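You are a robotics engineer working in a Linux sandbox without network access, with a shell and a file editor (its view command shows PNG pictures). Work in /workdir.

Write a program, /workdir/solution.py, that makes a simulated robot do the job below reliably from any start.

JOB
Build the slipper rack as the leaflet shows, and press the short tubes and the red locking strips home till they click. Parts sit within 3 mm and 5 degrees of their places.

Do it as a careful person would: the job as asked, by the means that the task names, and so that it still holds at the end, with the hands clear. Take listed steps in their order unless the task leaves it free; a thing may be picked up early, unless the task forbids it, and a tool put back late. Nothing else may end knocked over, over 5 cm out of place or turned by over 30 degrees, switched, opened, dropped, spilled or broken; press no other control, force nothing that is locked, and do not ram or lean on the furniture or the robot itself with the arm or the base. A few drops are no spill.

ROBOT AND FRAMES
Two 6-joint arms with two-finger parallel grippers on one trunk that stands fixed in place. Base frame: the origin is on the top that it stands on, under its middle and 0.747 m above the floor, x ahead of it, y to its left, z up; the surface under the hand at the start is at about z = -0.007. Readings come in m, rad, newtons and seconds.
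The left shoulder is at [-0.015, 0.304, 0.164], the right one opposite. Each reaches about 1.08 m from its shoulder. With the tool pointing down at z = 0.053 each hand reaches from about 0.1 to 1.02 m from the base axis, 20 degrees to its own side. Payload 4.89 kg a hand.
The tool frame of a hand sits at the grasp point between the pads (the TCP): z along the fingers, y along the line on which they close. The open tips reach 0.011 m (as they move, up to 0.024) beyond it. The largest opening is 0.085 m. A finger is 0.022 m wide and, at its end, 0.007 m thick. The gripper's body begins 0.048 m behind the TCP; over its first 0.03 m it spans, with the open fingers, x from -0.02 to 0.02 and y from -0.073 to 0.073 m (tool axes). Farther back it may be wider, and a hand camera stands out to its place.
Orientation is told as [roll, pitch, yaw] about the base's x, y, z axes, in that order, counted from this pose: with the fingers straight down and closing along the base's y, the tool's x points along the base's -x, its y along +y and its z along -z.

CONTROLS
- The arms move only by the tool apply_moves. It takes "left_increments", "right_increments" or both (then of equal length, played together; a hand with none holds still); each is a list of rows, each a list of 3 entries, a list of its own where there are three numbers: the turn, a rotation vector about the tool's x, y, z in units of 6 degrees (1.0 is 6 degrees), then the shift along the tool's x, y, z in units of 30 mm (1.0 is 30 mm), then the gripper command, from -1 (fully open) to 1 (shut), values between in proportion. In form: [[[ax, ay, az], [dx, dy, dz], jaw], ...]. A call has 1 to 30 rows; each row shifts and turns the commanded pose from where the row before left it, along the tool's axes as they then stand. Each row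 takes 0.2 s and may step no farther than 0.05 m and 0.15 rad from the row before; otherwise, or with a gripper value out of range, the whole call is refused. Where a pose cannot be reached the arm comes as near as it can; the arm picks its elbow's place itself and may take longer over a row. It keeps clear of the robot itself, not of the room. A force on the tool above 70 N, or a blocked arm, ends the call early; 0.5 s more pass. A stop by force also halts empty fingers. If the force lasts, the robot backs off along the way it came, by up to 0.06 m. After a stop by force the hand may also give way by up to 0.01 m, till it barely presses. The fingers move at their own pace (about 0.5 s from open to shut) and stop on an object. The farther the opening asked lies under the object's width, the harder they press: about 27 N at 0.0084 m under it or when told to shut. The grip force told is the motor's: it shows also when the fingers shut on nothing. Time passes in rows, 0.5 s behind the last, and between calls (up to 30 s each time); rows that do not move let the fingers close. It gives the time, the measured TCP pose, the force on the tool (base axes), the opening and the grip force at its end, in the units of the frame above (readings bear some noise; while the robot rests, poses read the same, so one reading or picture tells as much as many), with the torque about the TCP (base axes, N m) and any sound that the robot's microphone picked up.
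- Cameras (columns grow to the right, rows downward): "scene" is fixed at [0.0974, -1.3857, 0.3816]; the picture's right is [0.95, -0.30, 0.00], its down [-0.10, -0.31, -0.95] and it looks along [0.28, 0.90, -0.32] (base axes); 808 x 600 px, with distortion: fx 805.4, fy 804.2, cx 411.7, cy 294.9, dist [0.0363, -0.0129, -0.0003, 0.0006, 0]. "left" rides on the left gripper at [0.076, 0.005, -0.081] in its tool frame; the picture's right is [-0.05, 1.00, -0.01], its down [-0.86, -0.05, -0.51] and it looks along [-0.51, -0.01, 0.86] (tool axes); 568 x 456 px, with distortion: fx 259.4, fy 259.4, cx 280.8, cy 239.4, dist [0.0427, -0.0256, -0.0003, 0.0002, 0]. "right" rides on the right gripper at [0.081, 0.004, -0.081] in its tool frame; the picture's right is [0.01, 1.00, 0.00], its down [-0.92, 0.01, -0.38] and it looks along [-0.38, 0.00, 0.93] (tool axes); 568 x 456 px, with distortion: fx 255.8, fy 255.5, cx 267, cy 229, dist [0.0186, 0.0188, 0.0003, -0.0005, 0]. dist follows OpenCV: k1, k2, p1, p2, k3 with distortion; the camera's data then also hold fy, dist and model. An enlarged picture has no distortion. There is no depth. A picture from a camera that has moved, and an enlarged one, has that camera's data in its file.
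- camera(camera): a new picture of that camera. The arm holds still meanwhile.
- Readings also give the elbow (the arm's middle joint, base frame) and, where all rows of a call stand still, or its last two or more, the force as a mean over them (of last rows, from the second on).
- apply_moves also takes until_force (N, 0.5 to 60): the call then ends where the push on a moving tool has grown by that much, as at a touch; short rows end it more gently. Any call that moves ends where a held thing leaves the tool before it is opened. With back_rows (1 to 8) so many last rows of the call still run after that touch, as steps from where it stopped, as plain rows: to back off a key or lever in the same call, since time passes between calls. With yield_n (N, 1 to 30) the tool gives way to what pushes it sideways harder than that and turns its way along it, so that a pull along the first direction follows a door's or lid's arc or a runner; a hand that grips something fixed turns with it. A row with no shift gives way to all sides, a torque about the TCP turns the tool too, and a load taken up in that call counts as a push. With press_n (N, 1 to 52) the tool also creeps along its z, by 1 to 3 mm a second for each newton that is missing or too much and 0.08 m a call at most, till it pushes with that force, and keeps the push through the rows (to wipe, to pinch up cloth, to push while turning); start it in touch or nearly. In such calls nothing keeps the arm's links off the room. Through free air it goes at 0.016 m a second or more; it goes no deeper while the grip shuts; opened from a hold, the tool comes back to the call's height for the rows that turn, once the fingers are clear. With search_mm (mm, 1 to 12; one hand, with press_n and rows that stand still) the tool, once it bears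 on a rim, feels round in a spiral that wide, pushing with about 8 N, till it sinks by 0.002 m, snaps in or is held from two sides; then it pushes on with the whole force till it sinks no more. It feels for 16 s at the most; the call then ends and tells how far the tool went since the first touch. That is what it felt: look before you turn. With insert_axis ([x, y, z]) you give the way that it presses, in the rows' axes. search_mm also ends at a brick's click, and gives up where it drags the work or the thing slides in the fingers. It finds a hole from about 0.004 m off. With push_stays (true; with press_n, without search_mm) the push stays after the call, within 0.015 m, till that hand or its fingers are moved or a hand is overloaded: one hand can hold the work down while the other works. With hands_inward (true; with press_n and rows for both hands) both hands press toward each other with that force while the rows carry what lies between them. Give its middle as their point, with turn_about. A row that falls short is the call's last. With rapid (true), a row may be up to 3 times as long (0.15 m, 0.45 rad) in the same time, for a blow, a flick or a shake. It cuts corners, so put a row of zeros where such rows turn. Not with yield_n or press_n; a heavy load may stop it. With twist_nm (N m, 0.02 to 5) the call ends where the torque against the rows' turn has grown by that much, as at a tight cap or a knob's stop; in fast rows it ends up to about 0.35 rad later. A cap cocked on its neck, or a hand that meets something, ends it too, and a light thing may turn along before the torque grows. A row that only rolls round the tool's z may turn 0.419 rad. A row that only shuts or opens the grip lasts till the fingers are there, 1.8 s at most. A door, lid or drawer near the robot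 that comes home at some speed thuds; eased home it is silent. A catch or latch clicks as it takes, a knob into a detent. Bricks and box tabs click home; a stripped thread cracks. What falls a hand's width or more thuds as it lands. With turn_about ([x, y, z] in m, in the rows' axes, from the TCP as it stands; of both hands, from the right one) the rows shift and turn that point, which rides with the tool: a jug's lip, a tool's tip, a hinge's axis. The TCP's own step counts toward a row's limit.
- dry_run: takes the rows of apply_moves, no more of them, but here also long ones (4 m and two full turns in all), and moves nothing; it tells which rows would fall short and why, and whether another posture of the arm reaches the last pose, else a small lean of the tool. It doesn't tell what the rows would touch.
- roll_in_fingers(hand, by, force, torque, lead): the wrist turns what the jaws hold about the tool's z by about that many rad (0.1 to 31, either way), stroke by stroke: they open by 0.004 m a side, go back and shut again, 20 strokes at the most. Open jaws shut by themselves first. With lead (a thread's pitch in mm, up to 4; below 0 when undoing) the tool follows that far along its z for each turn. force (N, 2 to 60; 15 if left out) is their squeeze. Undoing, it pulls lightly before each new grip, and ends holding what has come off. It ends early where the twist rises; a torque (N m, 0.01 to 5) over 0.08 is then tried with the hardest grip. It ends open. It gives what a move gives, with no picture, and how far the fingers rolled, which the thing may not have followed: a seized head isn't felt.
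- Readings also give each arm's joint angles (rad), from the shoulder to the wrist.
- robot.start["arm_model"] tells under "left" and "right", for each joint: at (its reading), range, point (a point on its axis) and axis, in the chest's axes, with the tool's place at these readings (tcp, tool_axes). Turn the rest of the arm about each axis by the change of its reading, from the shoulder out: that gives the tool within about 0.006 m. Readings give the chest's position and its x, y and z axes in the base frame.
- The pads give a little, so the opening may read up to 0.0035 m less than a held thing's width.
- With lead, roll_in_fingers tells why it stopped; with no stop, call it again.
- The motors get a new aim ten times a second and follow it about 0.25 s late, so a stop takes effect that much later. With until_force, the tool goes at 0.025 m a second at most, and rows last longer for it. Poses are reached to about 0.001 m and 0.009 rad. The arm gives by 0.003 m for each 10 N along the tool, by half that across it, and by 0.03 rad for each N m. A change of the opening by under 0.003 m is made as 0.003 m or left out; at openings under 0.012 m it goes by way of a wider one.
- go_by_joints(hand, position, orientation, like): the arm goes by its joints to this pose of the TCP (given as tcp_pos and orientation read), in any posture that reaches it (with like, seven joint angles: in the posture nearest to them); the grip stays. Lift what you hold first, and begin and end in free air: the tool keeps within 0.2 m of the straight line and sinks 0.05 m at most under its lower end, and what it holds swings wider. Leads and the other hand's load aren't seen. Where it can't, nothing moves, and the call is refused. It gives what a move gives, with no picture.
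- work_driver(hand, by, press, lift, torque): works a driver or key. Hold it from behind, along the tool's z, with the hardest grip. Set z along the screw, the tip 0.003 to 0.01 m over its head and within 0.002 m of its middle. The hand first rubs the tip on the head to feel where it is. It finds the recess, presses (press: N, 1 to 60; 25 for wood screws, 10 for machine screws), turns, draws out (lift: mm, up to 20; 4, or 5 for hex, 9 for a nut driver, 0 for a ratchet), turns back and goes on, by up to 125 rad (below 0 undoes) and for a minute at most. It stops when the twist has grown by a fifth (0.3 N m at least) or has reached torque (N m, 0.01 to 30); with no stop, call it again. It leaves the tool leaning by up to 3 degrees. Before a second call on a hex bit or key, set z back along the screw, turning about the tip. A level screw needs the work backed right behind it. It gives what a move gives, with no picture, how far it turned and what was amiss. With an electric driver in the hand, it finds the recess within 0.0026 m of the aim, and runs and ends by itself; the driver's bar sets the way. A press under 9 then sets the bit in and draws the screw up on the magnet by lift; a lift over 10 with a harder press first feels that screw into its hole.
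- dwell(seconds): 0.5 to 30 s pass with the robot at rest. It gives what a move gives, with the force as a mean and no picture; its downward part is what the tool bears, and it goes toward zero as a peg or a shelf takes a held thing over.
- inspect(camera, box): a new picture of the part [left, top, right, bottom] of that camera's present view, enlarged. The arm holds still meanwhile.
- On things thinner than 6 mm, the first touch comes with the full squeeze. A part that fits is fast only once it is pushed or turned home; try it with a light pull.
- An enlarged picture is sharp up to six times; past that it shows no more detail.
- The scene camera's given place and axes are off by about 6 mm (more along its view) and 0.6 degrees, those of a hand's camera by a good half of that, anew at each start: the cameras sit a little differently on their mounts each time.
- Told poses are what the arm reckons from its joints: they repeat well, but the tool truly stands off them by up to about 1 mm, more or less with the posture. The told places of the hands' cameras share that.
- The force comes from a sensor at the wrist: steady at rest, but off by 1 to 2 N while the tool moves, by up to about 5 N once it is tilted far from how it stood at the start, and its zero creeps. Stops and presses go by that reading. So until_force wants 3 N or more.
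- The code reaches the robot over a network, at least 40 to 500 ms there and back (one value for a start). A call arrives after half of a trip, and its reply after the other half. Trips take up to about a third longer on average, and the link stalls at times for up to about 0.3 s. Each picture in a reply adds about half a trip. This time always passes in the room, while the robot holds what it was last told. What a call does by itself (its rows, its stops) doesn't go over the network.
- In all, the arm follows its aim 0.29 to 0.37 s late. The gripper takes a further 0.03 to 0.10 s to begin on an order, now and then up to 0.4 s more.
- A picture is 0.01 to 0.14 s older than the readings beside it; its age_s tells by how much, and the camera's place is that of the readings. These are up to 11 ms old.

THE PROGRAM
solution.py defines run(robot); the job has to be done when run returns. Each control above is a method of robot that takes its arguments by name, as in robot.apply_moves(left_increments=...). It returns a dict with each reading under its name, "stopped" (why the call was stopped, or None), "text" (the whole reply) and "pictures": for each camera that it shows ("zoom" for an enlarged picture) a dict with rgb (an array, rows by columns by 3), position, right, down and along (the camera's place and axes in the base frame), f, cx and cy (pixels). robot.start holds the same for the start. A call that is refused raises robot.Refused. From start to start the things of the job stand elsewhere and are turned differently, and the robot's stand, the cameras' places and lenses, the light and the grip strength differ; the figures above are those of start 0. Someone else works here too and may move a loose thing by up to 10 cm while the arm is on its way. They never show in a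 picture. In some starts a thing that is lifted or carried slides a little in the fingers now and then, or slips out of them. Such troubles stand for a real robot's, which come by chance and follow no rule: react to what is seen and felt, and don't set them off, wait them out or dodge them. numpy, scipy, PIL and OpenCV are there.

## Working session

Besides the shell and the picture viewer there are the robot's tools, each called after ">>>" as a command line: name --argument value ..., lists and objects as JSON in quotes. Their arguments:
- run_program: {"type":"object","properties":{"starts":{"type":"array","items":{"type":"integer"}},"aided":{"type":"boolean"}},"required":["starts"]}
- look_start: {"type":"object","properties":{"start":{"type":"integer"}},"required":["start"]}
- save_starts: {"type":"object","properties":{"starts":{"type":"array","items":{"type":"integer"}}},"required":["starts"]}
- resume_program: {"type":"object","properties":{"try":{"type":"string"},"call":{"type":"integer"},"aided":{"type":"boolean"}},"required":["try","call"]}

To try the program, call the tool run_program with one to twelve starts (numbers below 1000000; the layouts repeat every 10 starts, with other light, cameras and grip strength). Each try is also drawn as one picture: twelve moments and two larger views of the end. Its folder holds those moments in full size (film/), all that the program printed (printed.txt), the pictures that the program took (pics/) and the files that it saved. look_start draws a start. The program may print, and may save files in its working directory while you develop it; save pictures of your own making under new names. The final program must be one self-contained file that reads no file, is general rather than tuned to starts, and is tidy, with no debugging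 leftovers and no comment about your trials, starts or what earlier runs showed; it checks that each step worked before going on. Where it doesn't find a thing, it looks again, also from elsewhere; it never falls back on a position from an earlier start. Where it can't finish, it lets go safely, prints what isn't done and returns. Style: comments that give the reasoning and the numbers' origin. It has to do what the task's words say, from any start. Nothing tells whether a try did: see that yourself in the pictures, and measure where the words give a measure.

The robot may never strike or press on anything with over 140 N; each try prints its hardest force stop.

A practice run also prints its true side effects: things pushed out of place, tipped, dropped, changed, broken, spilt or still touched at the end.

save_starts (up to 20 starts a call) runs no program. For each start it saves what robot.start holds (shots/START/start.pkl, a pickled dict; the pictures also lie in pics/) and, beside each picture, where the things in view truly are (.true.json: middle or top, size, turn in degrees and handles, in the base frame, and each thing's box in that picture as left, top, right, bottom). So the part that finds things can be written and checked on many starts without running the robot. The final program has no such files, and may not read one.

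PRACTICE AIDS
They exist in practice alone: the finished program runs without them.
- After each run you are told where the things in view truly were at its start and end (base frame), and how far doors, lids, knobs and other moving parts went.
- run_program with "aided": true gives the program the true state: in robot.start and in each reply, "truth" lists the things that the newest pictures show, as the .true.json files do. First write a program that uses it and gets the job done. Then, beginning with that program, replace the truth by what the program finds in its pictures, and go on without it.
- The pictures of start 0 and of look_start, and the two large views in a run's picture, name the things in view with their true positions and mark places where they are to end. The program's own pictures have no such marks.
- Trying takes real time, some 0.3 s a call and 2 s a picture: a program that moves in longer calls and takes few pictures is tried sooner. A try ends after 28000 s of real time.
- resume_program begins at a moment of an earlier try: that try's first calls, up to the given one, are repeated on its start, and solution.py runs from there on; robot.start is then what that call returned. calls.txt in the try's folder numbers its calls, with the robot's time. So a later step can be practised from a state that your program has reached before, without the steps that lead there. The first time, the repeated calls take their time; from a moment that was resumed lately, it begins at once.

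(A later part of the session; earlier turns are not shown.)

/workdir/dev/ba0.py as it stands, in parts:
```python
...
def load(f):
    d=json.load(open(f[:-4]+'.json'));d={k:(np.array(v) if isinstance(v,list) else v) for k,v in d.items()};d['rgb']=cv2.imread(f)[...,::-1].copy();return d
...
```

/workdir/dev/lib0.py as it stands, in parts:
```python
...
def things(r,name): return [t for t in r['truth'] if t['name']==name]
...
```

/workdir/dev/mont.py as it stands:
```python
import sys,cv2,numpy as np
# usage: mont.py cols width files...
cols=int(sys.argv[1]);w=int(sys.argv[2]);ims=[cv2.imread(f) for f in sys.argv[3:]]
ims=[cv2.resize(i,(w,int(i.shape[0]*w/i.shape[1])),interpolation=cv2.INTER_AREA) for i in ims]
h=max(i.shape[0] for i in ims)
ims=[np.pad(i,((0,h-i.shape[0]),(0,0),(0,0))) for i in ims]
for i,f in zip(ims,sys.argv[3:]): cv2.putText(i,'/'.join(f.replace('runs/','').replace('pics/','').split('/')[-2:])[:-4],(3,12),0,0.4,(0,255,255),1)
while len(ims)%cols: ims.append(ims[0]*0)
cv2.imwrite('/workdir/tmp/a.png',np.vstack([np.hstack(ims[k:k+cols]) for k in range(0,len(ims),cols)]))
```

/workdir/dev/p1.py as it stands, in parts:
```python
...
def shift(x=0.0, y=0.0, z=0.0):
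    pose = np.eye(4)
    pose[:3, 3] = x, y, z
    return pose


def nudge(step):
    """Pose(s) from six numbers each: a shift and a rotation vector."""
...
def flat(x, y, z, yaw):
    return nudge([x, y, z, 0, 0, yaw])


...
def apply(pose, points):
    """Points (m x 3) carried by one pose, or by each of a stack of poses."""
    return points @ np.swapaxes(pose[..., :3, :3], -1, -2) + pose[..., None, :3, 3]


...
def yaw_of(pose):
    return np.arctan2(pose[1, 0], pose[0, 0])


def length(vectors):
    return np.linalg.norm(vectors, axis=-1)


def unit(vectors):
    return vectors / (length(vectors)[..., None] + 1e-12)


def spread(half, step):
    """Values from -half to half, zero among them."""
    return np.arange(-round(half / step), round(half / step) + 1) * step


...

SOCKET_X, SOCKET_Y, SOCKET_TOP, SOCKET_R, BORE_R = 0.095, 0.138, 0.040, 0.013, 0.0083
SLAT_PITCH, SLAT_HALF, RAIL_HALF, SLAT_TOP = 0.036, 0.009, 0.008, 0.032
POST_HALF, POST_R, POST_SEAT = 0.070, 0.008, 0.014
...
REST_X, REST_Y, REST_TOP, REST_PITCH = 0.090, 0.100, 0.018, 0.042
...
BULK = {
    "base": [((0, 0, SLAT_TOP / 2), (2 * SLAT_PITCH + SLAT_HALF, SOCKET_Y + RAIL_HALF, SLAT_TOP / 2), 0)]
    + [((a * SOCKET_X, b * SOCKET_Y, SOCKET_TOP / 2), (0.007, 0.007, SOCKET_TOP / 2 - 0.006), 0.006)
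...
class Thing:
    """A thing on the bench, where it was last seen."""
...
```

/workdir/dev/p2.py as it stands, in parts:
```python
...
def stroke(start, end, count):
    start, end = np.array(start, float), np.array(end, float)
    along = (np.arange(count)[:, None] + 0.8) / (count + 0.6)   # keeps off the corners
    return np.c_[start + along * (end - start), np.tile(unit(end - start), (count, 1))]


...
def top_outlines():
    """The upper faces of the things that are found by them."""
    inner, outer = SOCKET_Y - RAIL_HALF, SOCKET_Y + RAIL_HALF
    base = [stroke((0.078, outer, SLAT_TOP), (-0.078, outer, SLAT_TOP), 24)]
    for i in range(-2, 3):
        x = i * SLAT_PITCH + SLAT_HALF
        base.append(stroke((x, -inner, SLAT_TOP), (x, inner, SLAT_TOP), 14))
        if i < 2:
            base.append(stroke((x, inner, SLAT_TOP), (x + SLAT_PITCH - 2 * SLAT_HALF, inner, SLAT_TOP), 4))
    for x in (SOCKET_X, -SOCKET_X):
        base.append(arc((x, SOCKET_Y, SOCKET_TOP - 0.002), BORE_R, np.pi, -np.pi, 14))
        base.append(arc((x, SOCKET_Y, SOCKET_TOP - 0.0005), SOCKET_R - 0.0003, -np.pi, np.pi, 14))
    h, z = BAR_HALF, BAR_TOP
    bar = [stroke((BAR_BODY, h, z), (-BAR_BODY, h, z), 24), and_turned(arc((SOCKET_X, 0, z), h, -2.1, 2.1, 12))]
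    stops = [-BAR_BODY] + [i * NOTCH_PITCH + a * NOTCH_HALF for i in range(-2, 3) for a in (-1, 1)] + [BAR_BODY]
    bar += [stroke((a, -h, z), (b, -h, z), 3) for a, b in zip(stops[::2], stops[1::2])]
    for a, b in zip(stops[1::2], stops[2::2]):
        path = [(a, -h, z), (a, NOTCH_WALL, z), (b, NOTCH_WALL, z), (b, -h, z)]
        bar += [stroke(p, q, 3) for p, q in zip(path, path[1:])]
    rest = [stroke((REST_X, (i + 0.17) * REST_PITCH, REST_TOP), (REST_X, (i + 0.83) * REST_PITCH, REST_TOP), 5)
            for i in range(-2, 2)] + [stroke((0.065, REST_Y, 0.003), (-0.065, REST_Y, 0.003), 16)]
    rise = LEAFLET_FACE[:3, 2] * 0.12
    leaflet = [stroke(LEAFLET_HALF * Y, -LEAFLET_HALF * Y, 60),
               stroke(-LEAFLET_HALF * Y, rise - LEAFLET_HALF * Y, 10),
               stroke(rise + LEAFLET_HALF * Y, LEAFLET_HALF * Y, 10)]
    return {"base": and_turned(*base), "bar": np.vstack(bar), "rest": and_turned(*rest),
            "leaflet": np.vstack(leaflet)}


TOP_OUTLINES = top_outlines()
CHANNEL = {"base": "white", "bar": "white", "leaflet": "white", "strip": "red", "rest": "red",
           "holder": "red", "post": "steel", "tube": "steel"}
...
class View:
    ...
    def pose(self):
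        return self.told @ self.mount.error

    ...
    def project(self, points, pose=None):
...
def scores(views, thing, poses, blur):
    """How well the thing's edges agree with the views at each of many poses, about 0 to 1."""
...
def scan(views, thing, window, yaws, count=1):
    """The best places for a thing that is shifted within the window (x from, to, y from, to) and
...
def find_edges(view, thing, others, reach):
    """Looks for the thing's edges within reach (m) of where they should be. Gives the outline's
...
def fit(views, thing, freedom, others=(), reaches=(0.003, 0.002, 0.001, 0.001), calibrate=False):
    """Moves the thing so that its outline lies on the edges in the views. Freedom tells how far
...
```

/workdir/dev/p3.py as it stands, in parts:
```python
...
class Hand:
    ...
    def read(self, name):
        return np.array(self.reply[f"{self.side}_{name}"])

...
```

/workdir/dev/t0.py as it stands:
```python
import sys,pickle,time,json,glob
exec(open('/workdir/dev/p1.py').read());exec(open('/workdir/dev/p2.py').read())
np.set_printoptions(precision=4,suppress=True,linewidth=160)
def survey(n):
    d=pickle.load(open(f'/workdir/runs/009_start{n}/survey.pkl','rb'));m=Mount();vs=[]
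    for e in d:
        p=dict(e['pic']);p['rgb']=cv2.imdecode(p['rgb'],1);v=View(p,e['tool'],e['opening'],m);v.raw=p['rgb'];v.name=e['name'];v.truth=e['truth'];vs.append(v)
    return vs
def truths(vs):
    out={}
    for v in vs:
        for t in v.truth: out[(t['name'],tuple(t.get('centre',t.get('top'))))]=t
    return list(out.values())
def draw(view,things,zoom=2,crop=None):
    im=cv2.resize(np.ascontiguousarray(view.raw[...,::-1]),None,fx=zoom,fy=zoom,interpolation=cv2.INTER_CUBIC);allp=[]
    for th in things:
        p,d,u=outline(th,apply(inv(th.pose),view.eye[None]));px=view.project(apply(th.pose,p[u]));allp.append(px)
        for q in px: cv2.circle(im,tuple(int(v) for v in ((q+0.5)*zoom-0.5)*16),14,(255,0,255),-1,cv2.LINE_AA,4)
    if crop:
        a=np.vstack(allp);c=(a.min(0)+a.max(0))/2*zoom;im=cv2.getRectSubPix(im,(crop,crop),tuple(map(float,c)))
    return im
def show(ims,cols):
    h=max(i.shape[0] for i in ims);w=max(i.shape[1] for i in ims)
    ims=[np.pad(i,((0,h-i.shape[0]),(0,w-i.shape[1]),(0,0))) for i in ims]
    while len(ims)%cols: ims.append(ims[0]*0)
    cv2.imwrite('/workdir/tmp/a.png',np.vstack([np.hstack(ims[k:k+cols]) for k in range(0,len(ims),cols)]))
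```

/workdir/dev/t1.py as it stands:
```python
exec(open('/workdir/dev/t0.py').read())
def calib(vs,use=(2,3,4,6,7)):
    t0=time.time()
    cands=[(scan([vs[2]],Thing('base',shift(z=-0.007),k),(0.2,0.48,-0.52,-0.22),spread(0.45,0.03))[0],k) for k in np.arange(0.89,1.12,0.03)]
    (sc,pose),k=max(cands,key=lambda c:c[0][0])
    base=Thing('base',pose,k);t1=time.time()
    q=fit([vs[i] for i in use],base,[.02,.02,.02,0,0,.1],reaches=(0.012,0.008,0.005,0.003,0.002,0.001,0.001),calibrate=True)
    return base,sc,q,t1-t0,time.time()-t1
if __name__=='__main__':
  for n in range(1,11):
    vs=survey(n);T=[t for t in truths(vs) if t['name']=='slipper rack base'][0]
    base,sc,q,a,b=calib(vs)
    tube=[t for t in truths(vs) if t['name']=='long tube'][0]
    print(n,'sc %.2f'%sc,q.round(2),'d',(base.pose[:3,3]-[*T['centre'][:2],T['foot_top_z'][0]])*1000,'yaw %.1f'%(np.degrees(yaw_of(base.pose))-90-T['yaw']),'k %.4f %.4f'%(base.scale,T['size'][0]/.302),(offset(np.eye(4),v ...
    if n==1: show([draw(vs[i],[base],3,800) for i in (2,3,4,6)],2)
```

View /workdir/tmp/a.png

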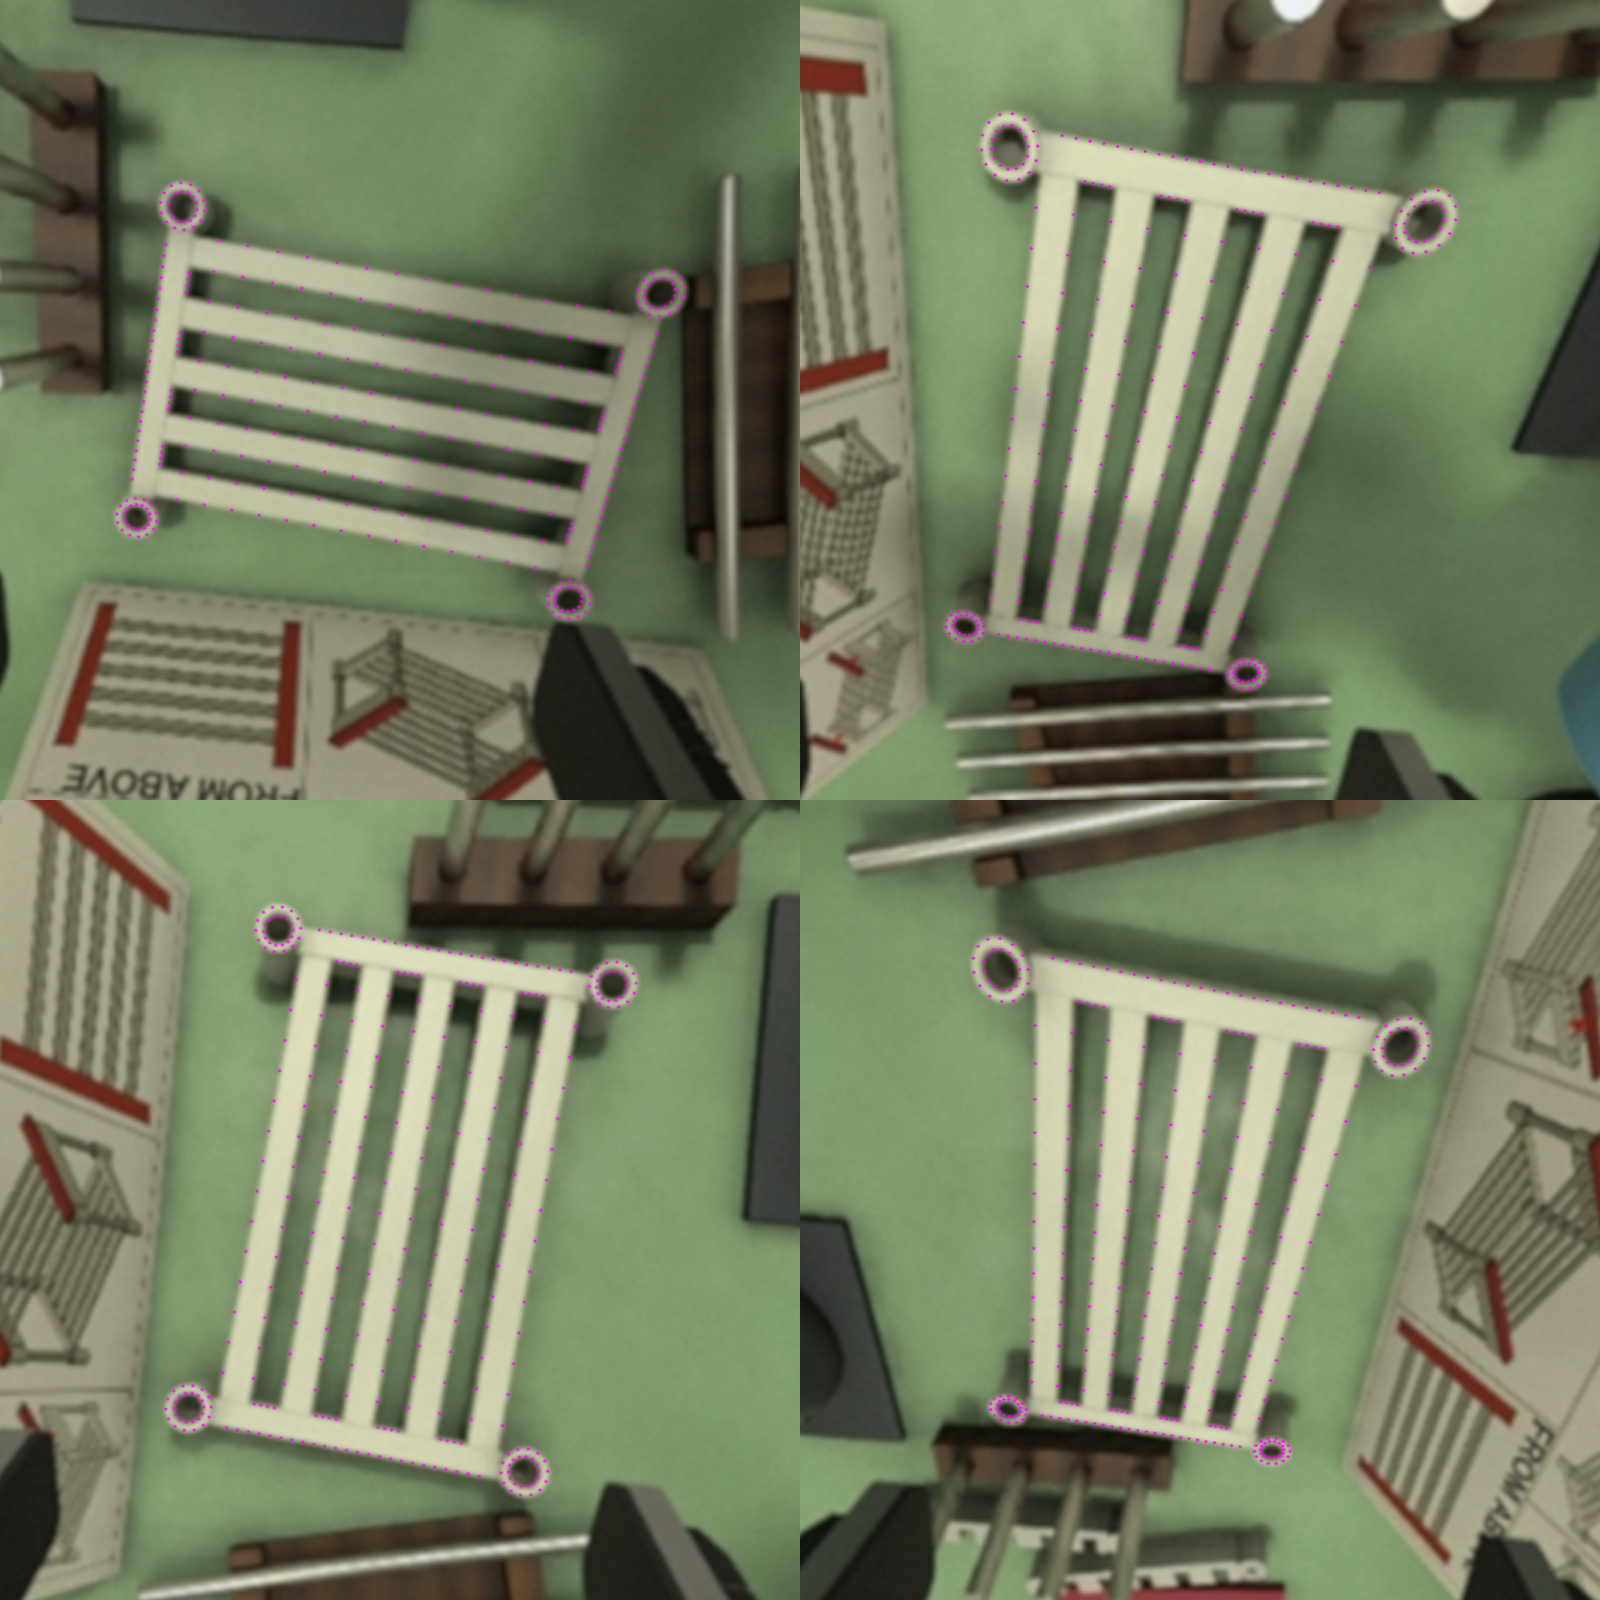

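```bash
cd /workdir && cat > dev/t2.py <<'E'
exec(open('/workdir/dev/t1.py').read().split("if __name__")[0])
from scipy.optimize import least_squares
for n in range(1,11):
    vs=survey(n);T=[t for t in truths(vs) if t['name']=='slipper rack base'][0]
    tube=[t for t in truths(vs) if t['name']=='long tube'][0]
    base,sc,q,a,b=calib(vs)
    use=[vs[i] for i in (1,2,3,4,5,6,7)]
    M=[find_edges(v,base,[],0.0025) for v in use];m=vs[0].mount;e0=m.error;f0=vs[0].focal.copy();c0=vs[0].centre.copy();l0=vs[0].lens.copy()
    def res(x,free):
        y=np.zeros(19);y[free]=x
        m.error=e0@nudge(y[5:11]);P=base.pose@flat(*y[:4]);r=[]
        for v,(p,px,nr,pl) in zip(use,M):
            v.focal=f0*(1+y[11])*[1,1+y[16]];v.centre=c0+y[12:14]*256;v.lens=l0+[y[14],y[15],0,0,0]
            r.append((((v.project(apply(P,p*(1+y[4])))-px)*nr).sum(1))[pl>0.5])
        return np.concatenate(r)
    for name,free in (('mount',list(range(11))),('+f',list(range(12))),('+c',list(range(14))),('+k1',list(range(15)))):
        s=least_squares(res,np.zeros(len(free)),args=(free,),loss='cauchy',f_scale=0.4,x_scale=1e-3);y=s.x
        P=base.pose@flat(*y[:4])
        print(n,'%5s'%name,'mad %.3f'%np.median(np.abs(s.fun)),'d',((P[:3,3]-[*T['centre'][:2],T['foot_top_z'][0]])*1000).round(1),'dk %.2f%%'%(100*(base.scale*(1+y[4])/((T['size'][0]+T['size'][1]+tube['size'][0])/(.302+.216+.2845))-1)),'zcam %.1f'%(m.error[2,3]*1000),(y[11:]*100).round(2))
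E
python3 dev/t2.py
```

```text
1 mount mad 0.169 d [ 0.3 -0.3 -0.4] dk -0.02% zcam -0.2 []
1    +f mad 0.165 d [ 0.3 -0.3 -0.2] dk -0.03% zcam 1.4 [-0.47]
1    +c mad 0.163 d [ 0.2 -0.3 -0.1] dk -0.02% zcam 2.5 [-0.74  0.21 -0.09]
1   +k1 mad 0.164 d [ 0.2 -0.3 -0.2] dk -0.01% zcam 1.5 [-0.53  0.2   0.    0.07]
2 mount mad 0.205 d [-0.2 -0.5 -0.6] dk -0.02% zcam -4.9 []
2    +f mad 0.204 d [-0.2 -0.5 -0.3] dk -0.03% zcam -2.8 [-0.58]
2    +c mad 0.202 d [-0.2 -0.5 -0.2] dk -0.02% zcam -1.6 [-0.88  0.01 -0.18]
2   +k1 mad 0.202 d [-0.2 -0.5 -0.2] dk -0.02% zcam -1.6 [-0.91 -0.   -0.17  0.05]
3 mount mad 0.197 d [ 0.1 -0.7 -1. ] dk 0.15% zcam 10.9 []
3    +f mad 0.191 d [ 0.1 -0.7 -0.7] dk 0.14% zcam 13.2 [-0.7]
3    +c mad 0.189 d [ 0.1 -0.7 -0.7] dk 0.14% zcam 13.5 [-0.79  0.   -0.05]
3   +k1 mad 0.193 d [ 0.1 -0.7 -0.6] dk 0.14% zcam 14.5 [-1.02 -0.01 -0.13 -0.07]
4 mount mad 0.184 d [-0.   0.3 -0.7] dk -0.11% zcam -1.7 []
4    +f mad 0.183 d [-0.1  0.3 -0.2] dk -0.12% zcam 2.2 [-1.09]
4    +c mad 0.176 d [-0.   0.3  0.3] dk -0.11% zcam 6.5 [-2.12 -0.29 -0.59]
4   +k1 mad 0.171 d [-0.1  0.3  0.2] dk -0.06% zcam 5.5 [-2.01 -0.27 -0.61  0.44]
5 mount mad 0.207 d [ 0.8 -0.  -1.4] dk -0.08% zcam -2.1 []
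5    +f mad 0.200 d [ 0.8  0.  -1. ] dk -0.09% zcam 1.5 [-1.]
5    +c mad 0.197 d [ 0.8  0.  -0.7] dk -0.10% zcam 4.1 [-1.64 -0.34 -0.28]
5   +k1 mad 0.190 d [ 0.8  0.  -0.8] dk -0.08% zcam 3.7 [-1.62 -0.32 -0.32  0.31]
6 mount mad 0.182 d [ 0.5 -0.  -0.3] dk 0.09% zcam -2.3 []
6    +f mad 0.178 d [ 0.5  0.  -0. ] dk 0.08% zcam -0.1 [-0.62]
6    +c mad 0.175 d [0.5 0.  0.4] dk 0.08% zcam 3.2 [-1.45 -0.2  -0.41]
6   +k1 mad 0.175 d [0.5 0.  0.4] dk 0.08% zcam 3.2 [-1.45 -0.2  -0.41 -0.  ]
7 mount mad 0.171 d [ 0.1 -0.3 -0.2] dk 0.11% zcam 2.4 []
7    +f mad 0.170 d [ 0.1 -0.3 -0. ] dk 0.10% zcam 3.6 [-0.36]
7    +c mad 0.171 d [ 0.1 -0.3  0. ] dk 0.13% zcam 4.6 [-0.61  0.07 -0.17]
7   +k1 mad 0.170 d [ 0.1 -0.3  0.1] dk 0.12% zcam 4.9 [-0.68  0.07 -0.2  -0.03]
8 mount mad 0.212 d [ 0.1 -0.1 -0.6] dk 0.00% zcam -0.8 []
8    +f mad 0.212 d [ 0.1 -0.1 -0.2] dk -0.01% zcam 2.1 [-0.85]
8    +c mad 0.202 d [ 0.1 -0.   0.3] dk -0.02% zcam 5.6 [-1.71 -0.26 -0.41]
8   +k1 mad 0.207 d [ 0.1 -0.   0.2] dk -0.01% zcam 5.5 [-1.73 -0.26 -0.42  0.11]
9 mount mad 0.202 d [ 0.1 -0.2  0. ] dk -0.00% zcam -4.1 []
9    +f mad 0.202 d [ 0.1 -0.2 -0.1] dk 0.00% zcam -4.8 [0.19]
9    +c mad 0.198 d [ 0.1 -0.2  0.4] dk 0.02% zcam 0.2 [-1.04  0.33 -0.62]
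9   +k1 mad 0.200 d [ 0.1 -0.2  0.3] dk 0.03% zcam -0.6 [-0.91  0.28 -0.55  0.21]
10 mount mad 0.248 d [-0.2 -0.4  0. ] dk -0.05% zcam 13.1 []
10    +f mad 0.249 d [-0.2 -0.4 -0. ] dk -0.05% zcam 12.7 [0.12]
10    +c mad 0.248 d [-0.2 -0.4  0.1] dk -0.05% zcam 13.4 [-0.06 -0.14 -0.05]
10   +k1 mad 0.248 d [-0.2 -0.4  0. ] dk -0.04% zcam 13.0 [-0.02 -0.12 -0.05  0.17]
```

```bash
cd /workdir && cat > dev/t2.py <<'E'
exec(open('/workdir/dev/t1.py').read().split("if __name__")[0])
from scipy.optimize import least_squares
R=[]
for n in range(1,11):
    vs=survey(n);T=[t for t in truths(vs) if t['name']=='slipper rack base'][0]
    base,sc,q,a,b=calib(vs,(1,2,3,4,5,6,7))
    pickle.dump((base.pose,base.scale,vs[0].mount.error),open(f'tmp/cal{n}.pkl','wb'))
    use=[vs[i] for i in (1,2,3,4,5,6,7)]
    M=[find_edges(v,base,[],0.0025) for v in use];m=vs[0].mount;e0=m.error;k=base.scale
    def res(y):
        m.error=e0@nudge(y[5:11]);P=base.pose@flat(*y[:4]);r=[]
        for v,(p,px,nr,pl) in zip(use,M):
            p=p/k;p0=p.copy()
            top=np.abs(p0[:,2]-SLAT_TOP)<1e-6
            rail=top&(np.abs(p0[:,1])>SOCKET_Y-RAIL_HALF-1e-5);slat=top&~rail
            p[slat,2]+=y[11];p[rail,2]+=y[12]
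            i=np.round(p0[:,0]/SLAT_PITCH)
            p[slat,0]+=(np.sign(p0[:,0]-i*SLAT_PITCH)*y[13]+i*y[14])[slat]
            p[rail,1]+=(np.sign(p0[:,1])*(np.sign(np.abs(p0[:,1])-SOCKET_Y)*y[15]+y[19]))[rail]
            out=unit((p0-np.sign(p0)*[SOCKET_X,SOCKET_Y,0])*[1,1,0]);bore=np.abs(p0[:,2]-SOCKET_TOP+0.002)<1e-6;rim=~top&~bore
            p[bore]+=out[bore]*y[16]+Z*y[17];p[rim]+=out[rim]*y[18];p[~top,0]+=np.sign(p0[~top,0])*y[20]
            r.append((((v.project(apply(P,p*k*(1+y[4])))-px)*nr).sum(1))[pl>0.5])
        return np.concatenate(r)
    s=least_squares(res,np.zeros(21),loss='cauchy',f_scale=0.4,x_scale=1e-3);y=s.x
    P=base.pose@flat(*y[:4]);R.append(np.r_[(P[2,3]-T['foot_top_z'][0]),y[11:]]*1000)
    print(n,q.round(2),'mad %.3f'%np.median(np.abs(s.fun)),R[-1].round(2))
print('dz0 slatz railz slathalf pitch railhalf boreR borez rimR railY sockX');print(np.mean(R,0).round(2))
E
python3 dev/t2.py
```

```text
1 [0.97 0.98 0.96 0.98 0.96 0.95 1.  ] mad 0.117 [ 0.12 -1.93 -0.71 -0.05 -0.07 -0.03 -0.77  0.97  0.46 -0.05 -0.03]
2 [0.99 0.99 0.93 0.99 0.98 0.96 0.87] mad 0.138 [-0.21 -1.44 -0.65 -0.07 -0.12 -0.17 -0.5   1.11  0.3  -0.06  0.04]
3 [0.99 1.   0.99 1.   0.99 0.96 0.99] mad 0.132 [-0.68 -3.49 -0.59 -0.12  0.06 -0.21 -0.5   0.98  0.2  -0.04  0.  ]
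4 [0.97 0.99 0.96 0.99 0.97 0.97 0.89] mad 0.128 [-0.04 -1.93 -0.71  0.01 -0.07 -0.02 -0.62  1.    0.34 -0.06  0.05]
5 [1.   1.   0.98 1.   1.   0.99 0.89] mad 0.141 [-0.91 -0.36 -0.87 -0.22 -0.22 -0.27 -0.3   0.94  0.16  0.01 -0.02]
6 [0.98 1.   0.98 1.   0.98 0.97 1.  ] mad 0.100 [ 0.08 -2.98 -0.58 -0.11  0.03 -0.24 -0.39  0.96  0.16 -0.04  0.06]
7 [0.98 1.   1.   1.   0.99 0.97 1.  ] mad 0.101 [ 0.29 -1.95 -0.71 -0.13 -0.06 -0.27 -0.37  0.96  0.18 -0.05  0.04]
8 [0.92 1.   0.89 1.   0.99 0.99 0.83] mad 0.131 [-0.09 -2.1  -0.61 -0.23 -0.05 -0.33 -0.21  0.96  0.1  -0.02 -0.05]
9 [0.98 0.99 0.97 1.   0.98 0.96 1.  ] mad 0.129 [ 0.32 -2.77 -0.66 -0.13  0.01 -0.2  -0.49  0.98  0.23 -0.03  0.03]
10 [0.98 1.   0.98 1.   1.   1.   1.  ] mad 0.113 [ 0.21 -3.49 -0.55 -0.22  0.08 -0.32 -0.08  0.93  0.02 -0.03 -0.05]
dz0 slatz railz slathalf pitch railhalf boreR borez rimR railY sockX
[-0.09 -2.24 -0.66 -0.13 -0.04 -0.21 -0.42  0.98  0.22 -0.04  0.01]
```

```bash
cd /workdir && python3 - <<'E'
s=open('dev/p1.py').read()
s=s.replace("0.095, 0.138, 0.040, 0.013, 0.0083","0.095, 0.138, 0.040, 0.013, 0.0082")
s=s.replace("SLAT_PITCH, SLAT_HALF, RAIL_HALF, SLAT_TOP = 0.036, 0.009, 0.008, 0.032","SLAT_PITCH, SLAT_HALF, SLAT_TOP, RAIL_HALF, RAIL_TOP = 0.036, 0.009, 0.0294, 0.008, 0.0314")
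s=s.replace('"base": [((0, 0, SLAT_TOP / 2), (2 * SLAT_PITCH + SLAT_HALF, SOCKET_Y + RAIL_HALF, SLAT_TOP / 2), 0)]','"base": [((0, 0, RAIL_TOP / 2), (2 * SLAT_PITCH + SLAT_HALF, SOCKET_Y + RAIL_HALF, RAIL_TOP / 2), 0)]')
open('dev/p1.py','w').write(s)
s=open('dev/p2.py').read()
s=s.replace("stroke((0.078, outer, SLAT_TOP), (-0.078, outer, SLAT_TOP), 24)","stroke((0.078, outer, RAIL_TOP), (-0.078, outer, RAIL_TOP), 24)")
s=s.replace("stroke((x, inner, SLAT_TOP), (x + SLAT_PITCH - 2 * SLAT_HALF, inner, SLAT_TOP), 4)","stroke((x, inner, RAIL_TOP), (x + SLAT_PITCH - 2 * SLAT_HALF, inner, RAIL_TOP), 4)")
s=s.replace("SOCKET_TOP - 0.002), BORE_R","SOCKET_TOP - 0.001), BORE_R").replace("SOCKET_R - 0.0003","SOCKET_R")
open('dev/p2.py','w').write(s)
E
cat > dev/t2.py <<'E'
exec(open('/workdir/dev/t1.py').read().split("if __name")[0])
NAME={'bar':'side bar','strip':'locking strip','holder':'tube holder','rest':'tube rest','tube':'long tube','post':'short tube','leaflet':'leaflet'}
def err(th,TT):
    c=[t for t in TT if t['name']==NAME[th.kind]]
    p=th.pose@shift(0.0965) if th.kind=='leaflet' else th.pose
    t=min(c,key=lambda t:length(p[:2,3]-t['centre'][:2]))
    y=(np.degrees(yaw_of(th.pose))-t['yaw']-(0 if th.kind=='tube' else 90)+90)%180-90
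    return np.r_[(p[:2,3]-t['centre'][:2])*1000,y].round(1)
if __name__=='__main__':
 for n in map(int,sys.argv[1:]):
    vs=survey(n);TT=truths(vs)
    base,sc,q,a,b=calib(vs,(1,2,3,4,5,6,7));k=base.scale;z0=base.pose[2,3]
    pickle.dump((base.pose,base.scale,vs[0].mount.error),open(f'tmp/cal{n}.pkl','wb'))
    print('==',n,'z0 err %.1f'%(1000*(z0-TT[0]['foot_top_z'][0])));things=[]
    for kind,views,win,yaws,cnt in (('bar',(0,1),(.08,.48,-.85,-.48),np.r_[spread(.8,.03),np.pi+spread(.8,.03)],3),('strip',(0,1),(.05,.5,-1.02,-.6),spread(.9,.03),3),('holder',(0,1,2),(.15,.42,-.7,-.45),spread(.6,.03),2),('tube',(2,5,7),(.2,.5,-.3,.12),spread(.6,.015),6),('rest',(2,5,7),(.2,.5,-.2,.02),spread(.6,.02),1),('leaflet',(2,3,4,7),(.38,.62,-.62,-.2),spread(.25,.01),1)):
        t0=time.time();V=[vs[i] for i in views]
        for sc,pose in scan(V,Thing(kind,shift(z=z0+(REST_TOP*k if kind=='tube' else 0)),k),win,yaws,cnt):
            th=Thing(kind,pose,k);q=fit(V,th,[.01,.01,0,0,0,.05],reaches=(.004,.003,.002,.001));things.append(th)
            print('%8s %.2f'%(kind,sc),q.round(2),err(th,TT),'%.1fs'%(time.time()-t0))
    show([draw(vs[i],things,2)[:700] for i in (0,1,2,5)],2)
E
python3 dev/t2.py 1
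```

```text
== 1 z0 err 0.1
     bar 0.68 [1. 1.] [ 0.8 -0.3  0.2] 0.5s
     bar 0.67 [1. 1.] [ 0.7 -0.5 -0.4] 0.5s
     bar 0.21 [0.49 0.41] [  3.8 -17.3 -10.8] 0.5s
   strip 0.70 [1.   0.97] [-0.1 -0.5  0.2] 0.3s
   strip 0.70 [1.   0.65] [ 0.4 -0.6 -0.2] 0.4s
   strip 0.25 [0.59 0.48] [-20.6  57.9   7.9] 0.4s
  holder 0.41 [0.95 0.82 0.74] [ 0.2  0.3 -0.4] 0.2s
  holder 0.35 [0.37 0.45 0.16] [ 106.8 -168.4    4.1] 0.2s
    tube 0.50 [0.38 0.55 0.32] [ 1.6 -0.1 -1.2] 0.5s
    tube 0.50 [0.58 0.58 0.58] [ 1.5 -3.   0.6] 0.5s
    tube 0.49 [0.39 0.36 0.44] [1.3 1.9 2.9] 0.5s
    tube 0.49 [0.39 0.55 0.39] [ 1.  -0.3 -1.1] 0.5s
    tube 0.46 [0.44 0.43 0.  ] [ 1.2 -1.2 -0.8] 0.5s
    tube 0.34 [0.44 0.47 0.55] [  3.4 -14.2  -7.2] 0.5s
    rest 0.44 [0.78 1.   1.  ] [0.5 0.  0.1] 0.2s
 leaflet 0.51 [0.11 0.7  0.63 0.66] [-123.3  -89.4   -4.6] 0.4s
```

View /workdir/tmp/a.png

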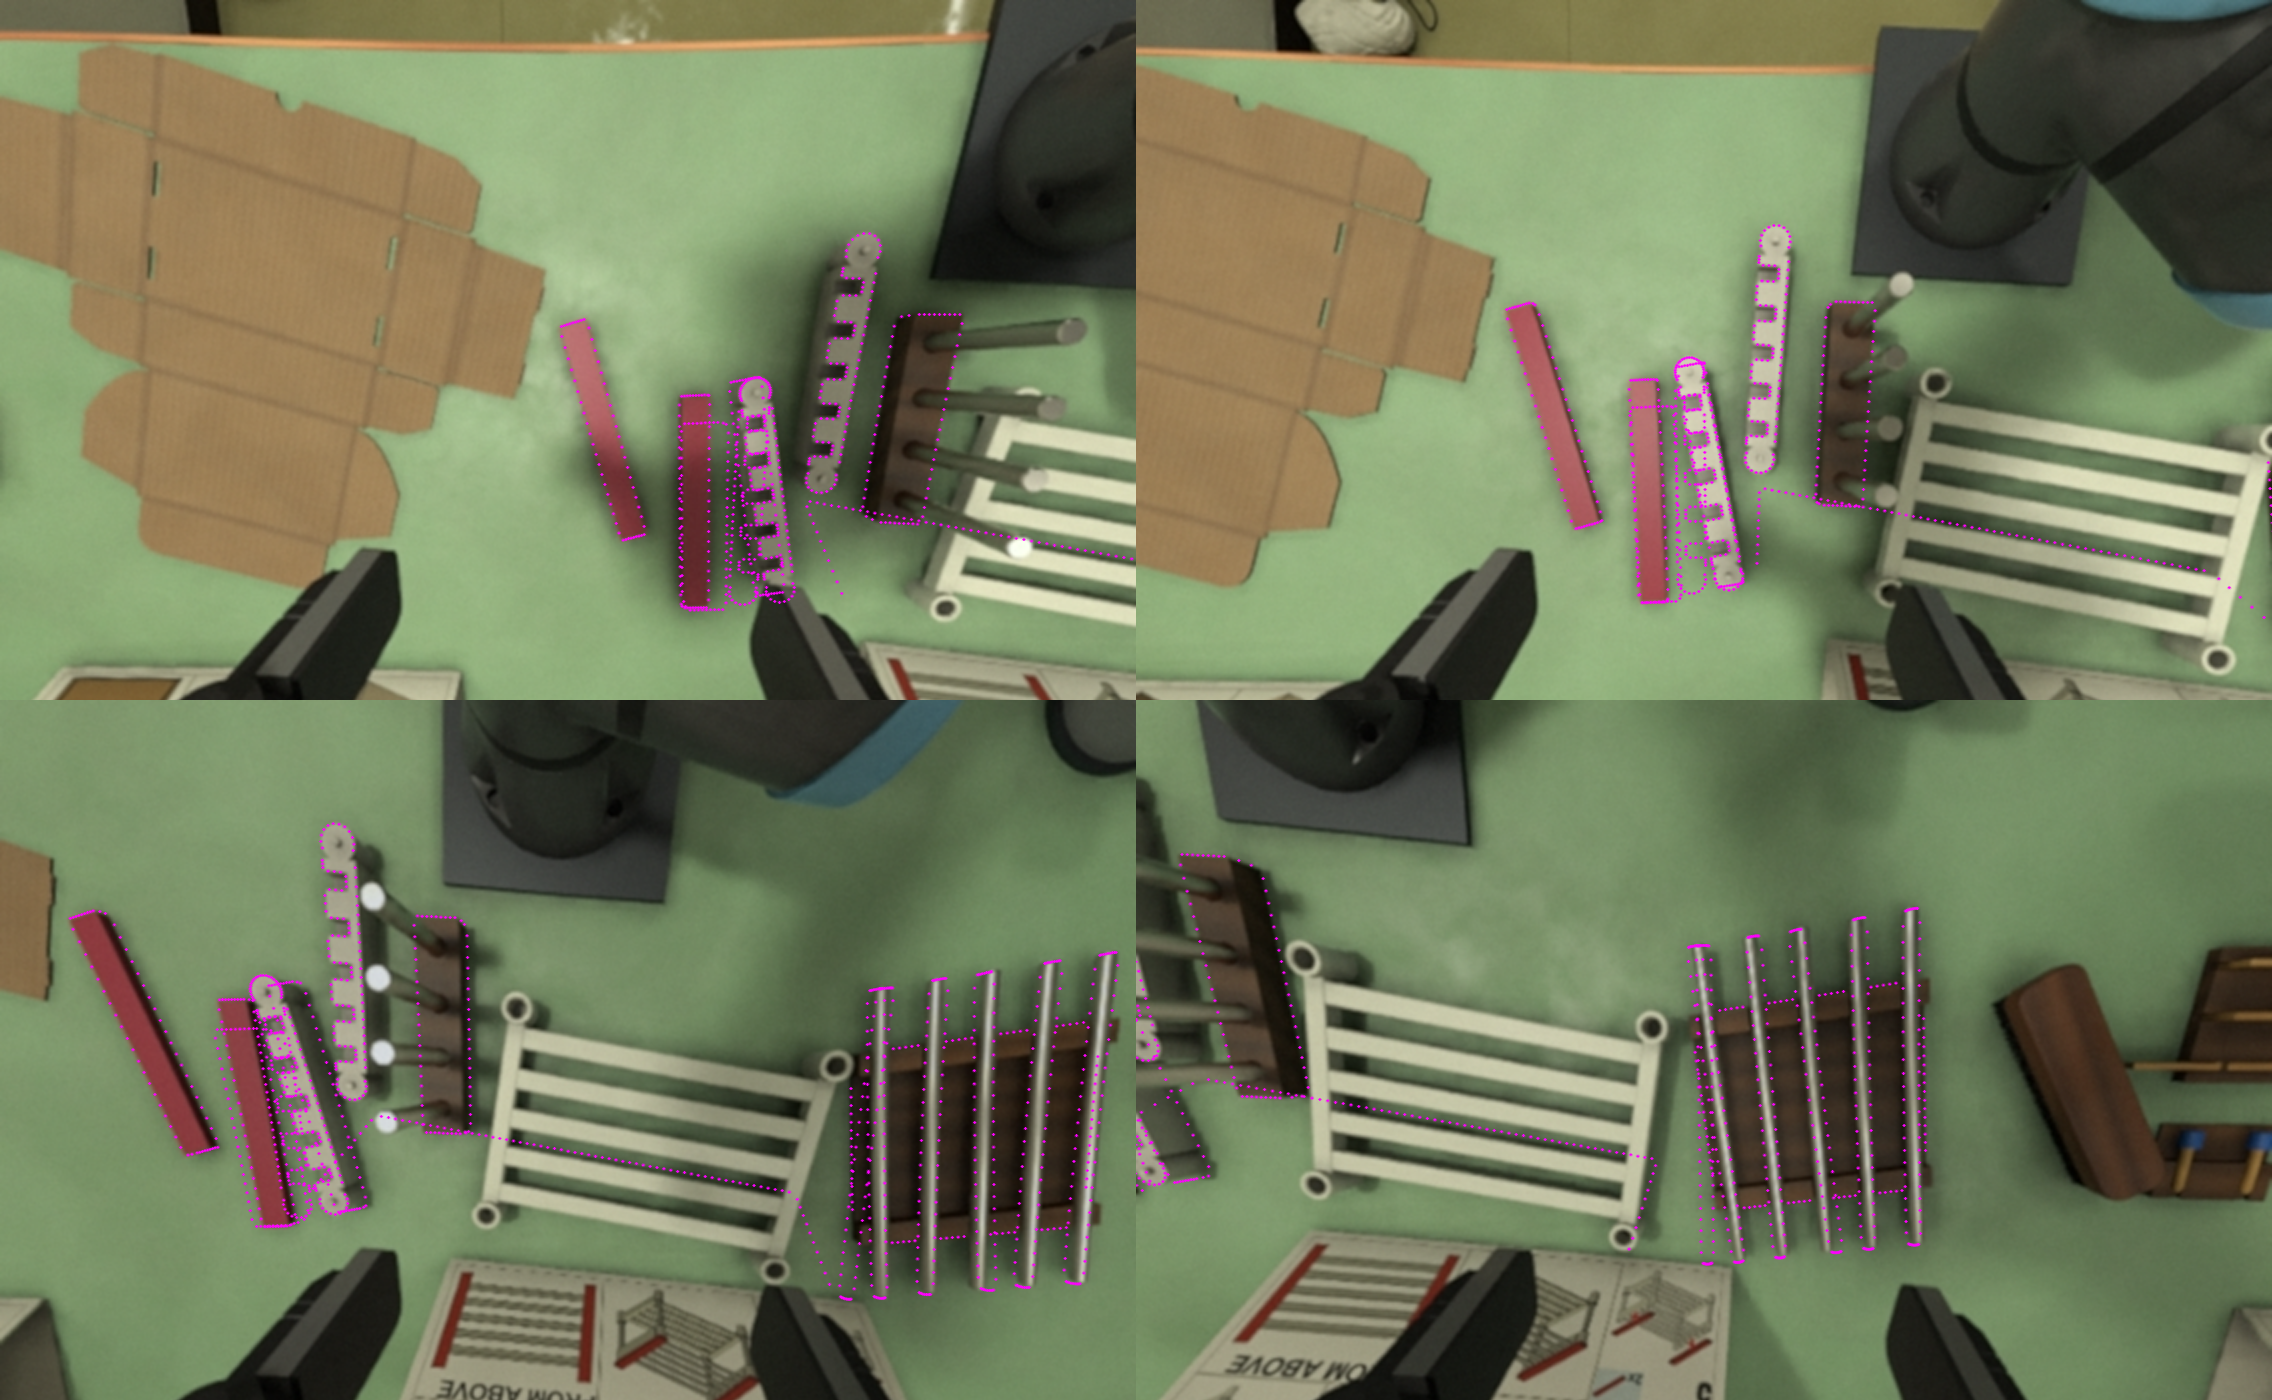

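```bash
cd /workdir
sed -i 's/"leaflet": "white"/"leaflet": "red"/' dev/p2.py
cat > dev/t3.py <<'E'
exec(open('/workdir/dev/t2.py').read().split("if __name__=='__main__':\n for")[0])
for n in range(1,11):
    vs=survey(n);TT=truths(vs)
    base,sc,q,a,b=calib(vs,(1,2,3,4,5,6,7));k=base.scale;z0=base.pose[2,3];x,y=base.pose[:2,3]
    pickle.dump((base.pose,base.scale,vs[0].mount.error),open(f'tmp/cal{n}.pkl','wb'))
    s='%d z0 %.1f'%(n,1000*(z0-[t for t in TT if 'base' in t['name']][0]['foot_top_z'][0]))
    for kind,views,win,yaws,cnt,R in (('bar',(0,1),(.08,.48,-.85,-.48),np.r_[spread(.8,.03),np.pi+spread(.8,.03)],3,()),('strip',(0,1),(.05,.5,-1.02,-.6),spread(.9,.03),3,()),('holder',(0,1,2),(.15,.42,-.7,-.45),spread(.6,.03),4,()),('rest',(2,5),(.2,.5,-.2,.02),spread(.6,.02),2,()),('leaflet',(1,2,5),(x+.11,x+.3,y-.25,y+.2),spread(.25,.01),1,(.02,.01,.006))):
        V=[vs[i] for i in views];o=[]
        for sc,pose in scan(V,Thing(kind,shift(z=z0),k),win,yaws,cnt):
            th=Thing(kind,pose,k);q=fit(V,th,[.01,.01,0,0,0,.05],reaches=R+(.004,.003,.002,.001));o.append((scores(V,th,th.pose[None],0)[0],q.mean(),length(err(th,TT)[:2])))
        s+=' | '+kind+' '+' '.join('%.2f/%.2f/%.0f'%a for a in sorted(o)[::-1][:3 if kind in('bar','strip') else 2])
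    print(s)
d=pickle.load(open('runs/009_start1/survey.pkl','rb'))[3]['pic'];print({k:v for k,v in d.items() if k!='rgb'});print(repr(d['right'].tolist() if hasattr(d['right'],'tolist') else d['right']))
E
python3 dev/t3.py; ls runs/005_start10/pics runs/006_start10/pics | grep png | tr '\n' ' '
```

```text
1 z0 0.1 | bar 0.77/1.00/1 0.70/1.00/1 0.24/0.45/18 | strip 0.77/0.98/1 0.76/0.82/1 0.29/0.54/61 | holder 0.52/0.84/0 0.35/0.26/214 | rest 0.56/0.89/0 0.26/0.51/40 | leaflet 0.34/0.84/2
2 z0 -0.1 | bar 0.79/1.00/1 0.79/1.00/1 0.30/0.30/187 | strip 0.74/0.84/1 0.73/0.82/1 0.26/0.27/25 | holder 0.54/0.89/1 0.31/0.44/8 | rest 0.56/0.93/1 0.24/0.50/41 | leaflet 0.38/0.88/2
3 z0 -0.7 | bar 0.81/1.00/1 0.81/1.00/0 0.31/0.43/157 | strip 0.79/0.82/1 0.78/0.82/1 0.27/0.20/39 | holder 0.51/0.87/1 0.26/0.31/12 | rest 0.58/0.95/1 0.28/0.49/38 | leaflet 0.39/0.89/2
4 z0 -0.1 | bar 0.79/1.00/1 0.78/1.00/0 0.31/0.43/151 | strip 0.76/0.81/1 0.76/0.79/1 0.41/0.38/7 | holder 0.52/0.89/0 0.30/0.38/8 | rest 0.57/0.88/1 0.27/0.49/37 | leaflet 0.38/0.86/1
5 z0 -1.1 | bar 0.79/1.00/0 0.79/1.00/1 0.30/0.41/163 | strip 0.78/0.84/0 0.78/0.83/1 0.33/0.41/70 | holder 0.56/0.94/1 0.27/0.30/11 | rest 0.63/1.00/0 0.30/0.52/35 | leaflet 0.44/0.90/1
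6 z0 0.1 | bar 0.79/1.00/1 0.77/1.00/0 0.22/0.24/143 | strip 0.76/0.98/1 0.75/0.83/0 0.75/0.83/0 | holder 0.48/0.85/1 0.27/0.32/11 | rest 0.52/0.89/1 0.20/0.50/35 | leaflet 0.29/0.91/16
7 z0 0.3 | bar 0.80/1.00/0 0.78/1.00/0 0.32/0.45/157 | strip 0.79/0.86/1 0.79/0.80/1 0.29/0.24/66 | holder 0.52/0.88/0 0.28/0.29/9 | rest 0.56/0.89/0 0.27/0.50/37 | leaflet 0.37/0.88/17
8 z0 -0.1 | bar 0.82/1.00/0 0.81/1.00/1 0.31/0.34/151 | strip 0.75/0.81/1 0.73/0.79/0 0.21/0.24/102 | holder 0.47/0.89/1 0.24/0.37/9 | rest 0.54/0.88/1 0.21/0.41/31 | leaflet 0.35/0.90/2
9 z0 0.3 | bar 0.81/1.00/1 0.78/1.00/1 0.23/0.36/67 | strip 0.77/0.96/0 0.76/0.81/0 0.27/0.61/105 | holder 0.47/0.67/0 0.32/0.36/8 | rest 0.33/0.50/7 0.28/0.52/38 | leaflet 0.37/0.75/2
10 z0 0.3 | bar 0.81/1.00/1 0.81/1.00/1 0.27/0.27/124 | strip 0.75/0.78/1 0.74/0.84/2 0.20/0.41/166 | holder 0.43/0.77/1 0.16/0.22/10 | rest 0.60/0.89/1 0.23/0.51/49 | leaflet 0.38/0.96/2
{'position': array([ 0.3966, -0.4792,  0.4015]), 'right': array([-0.9956, -0.0635, -0.0682]), 'down': array([-0.0903,  0.8395,  0.5359]), 'along': array([ 0.0232,  0.5397, -0.8415]), 'f': 237.4, 'cx': 287.8, 'cy': 235.5, 'fy': 237.0, 'dist': array([ 0.0752, -0.0175,  0.0011, -0.0015,  0.    ]), 'model': 'radial', 'age_s': 0.05}
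[-0.9956, -0.0635, -0.0682]
000_left.png 000_right.png 000_scene.png 004_right.png 005_zoom.png 006_zoom.png 007_zoom.png 010_right.png 011_zoom.png 012_zoom.png 013_zoom.png 015_zoom.png 018_right.png 019_zoom.png 020_zoom.png 022_zoom.png 025_right.png 029_right.png 030_zoom.png 031_zoom.png 032_zoom.png 036_right.png 037_zoom.png 042_right.png 048_right.png 052_zoom.png 053_zoom.png 063_right.png 069_right.png 073_zoom.png 074_zoom.png 000_left.png 000_right.png 000_scene.png 005_right.png 011_right.png 015_zoom.png 016_zoom.png 026_right.png 033_right.png 036_zoom.png 037_zoom.png 048_right.png 054_right.png 
```

```bash
cd /workdir && python3 dev/mont.py 4 400 runs/009_start9/pics/024_right.png runs/005_start10/pics/0{11,12,13,19,20,22,30,31,32}_zoom.png runs/006_start10/pics/0{11,54}_right.png; python3 - <<'E'
import json
for n in range(20):
    T=[]
    for c in ('scene','left','right'):
        import glob
        for f in glob.glob(f'/workdir/shots/{n}/**/*{c}*.true.json',recursive=True):
            d=json.load(open(f));T+=d if isinstance(d,list) else d.get('things',[])
    print(n,[(t['name'][:9],t['yaw']) for t in {t['name']:t for t in T if t['name'] in('tube rest','tube holder')}.values()],end=' ')
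E
```

```text
0 [('tube rest', -79.0)] 1 [] 2 [] 3 [] 4 [('tube rest', -92.0)] 5 [('tube rest', -79.0)] 6 [('tube rest', -101.0)] 7 [('tube hold', -88.0)] 8 [('tube rest', -93.0)] 9 [] 10 [('tube rest', -79.0)] 11 [('tube rest', -78.0)] 12 [] 13 [] 14 [] 15 [] 16 [('tube rest', -101.0)] 17 [('tube hold', -88.0)] 18 [('tube rest', -93.0)] 19 [] 
```

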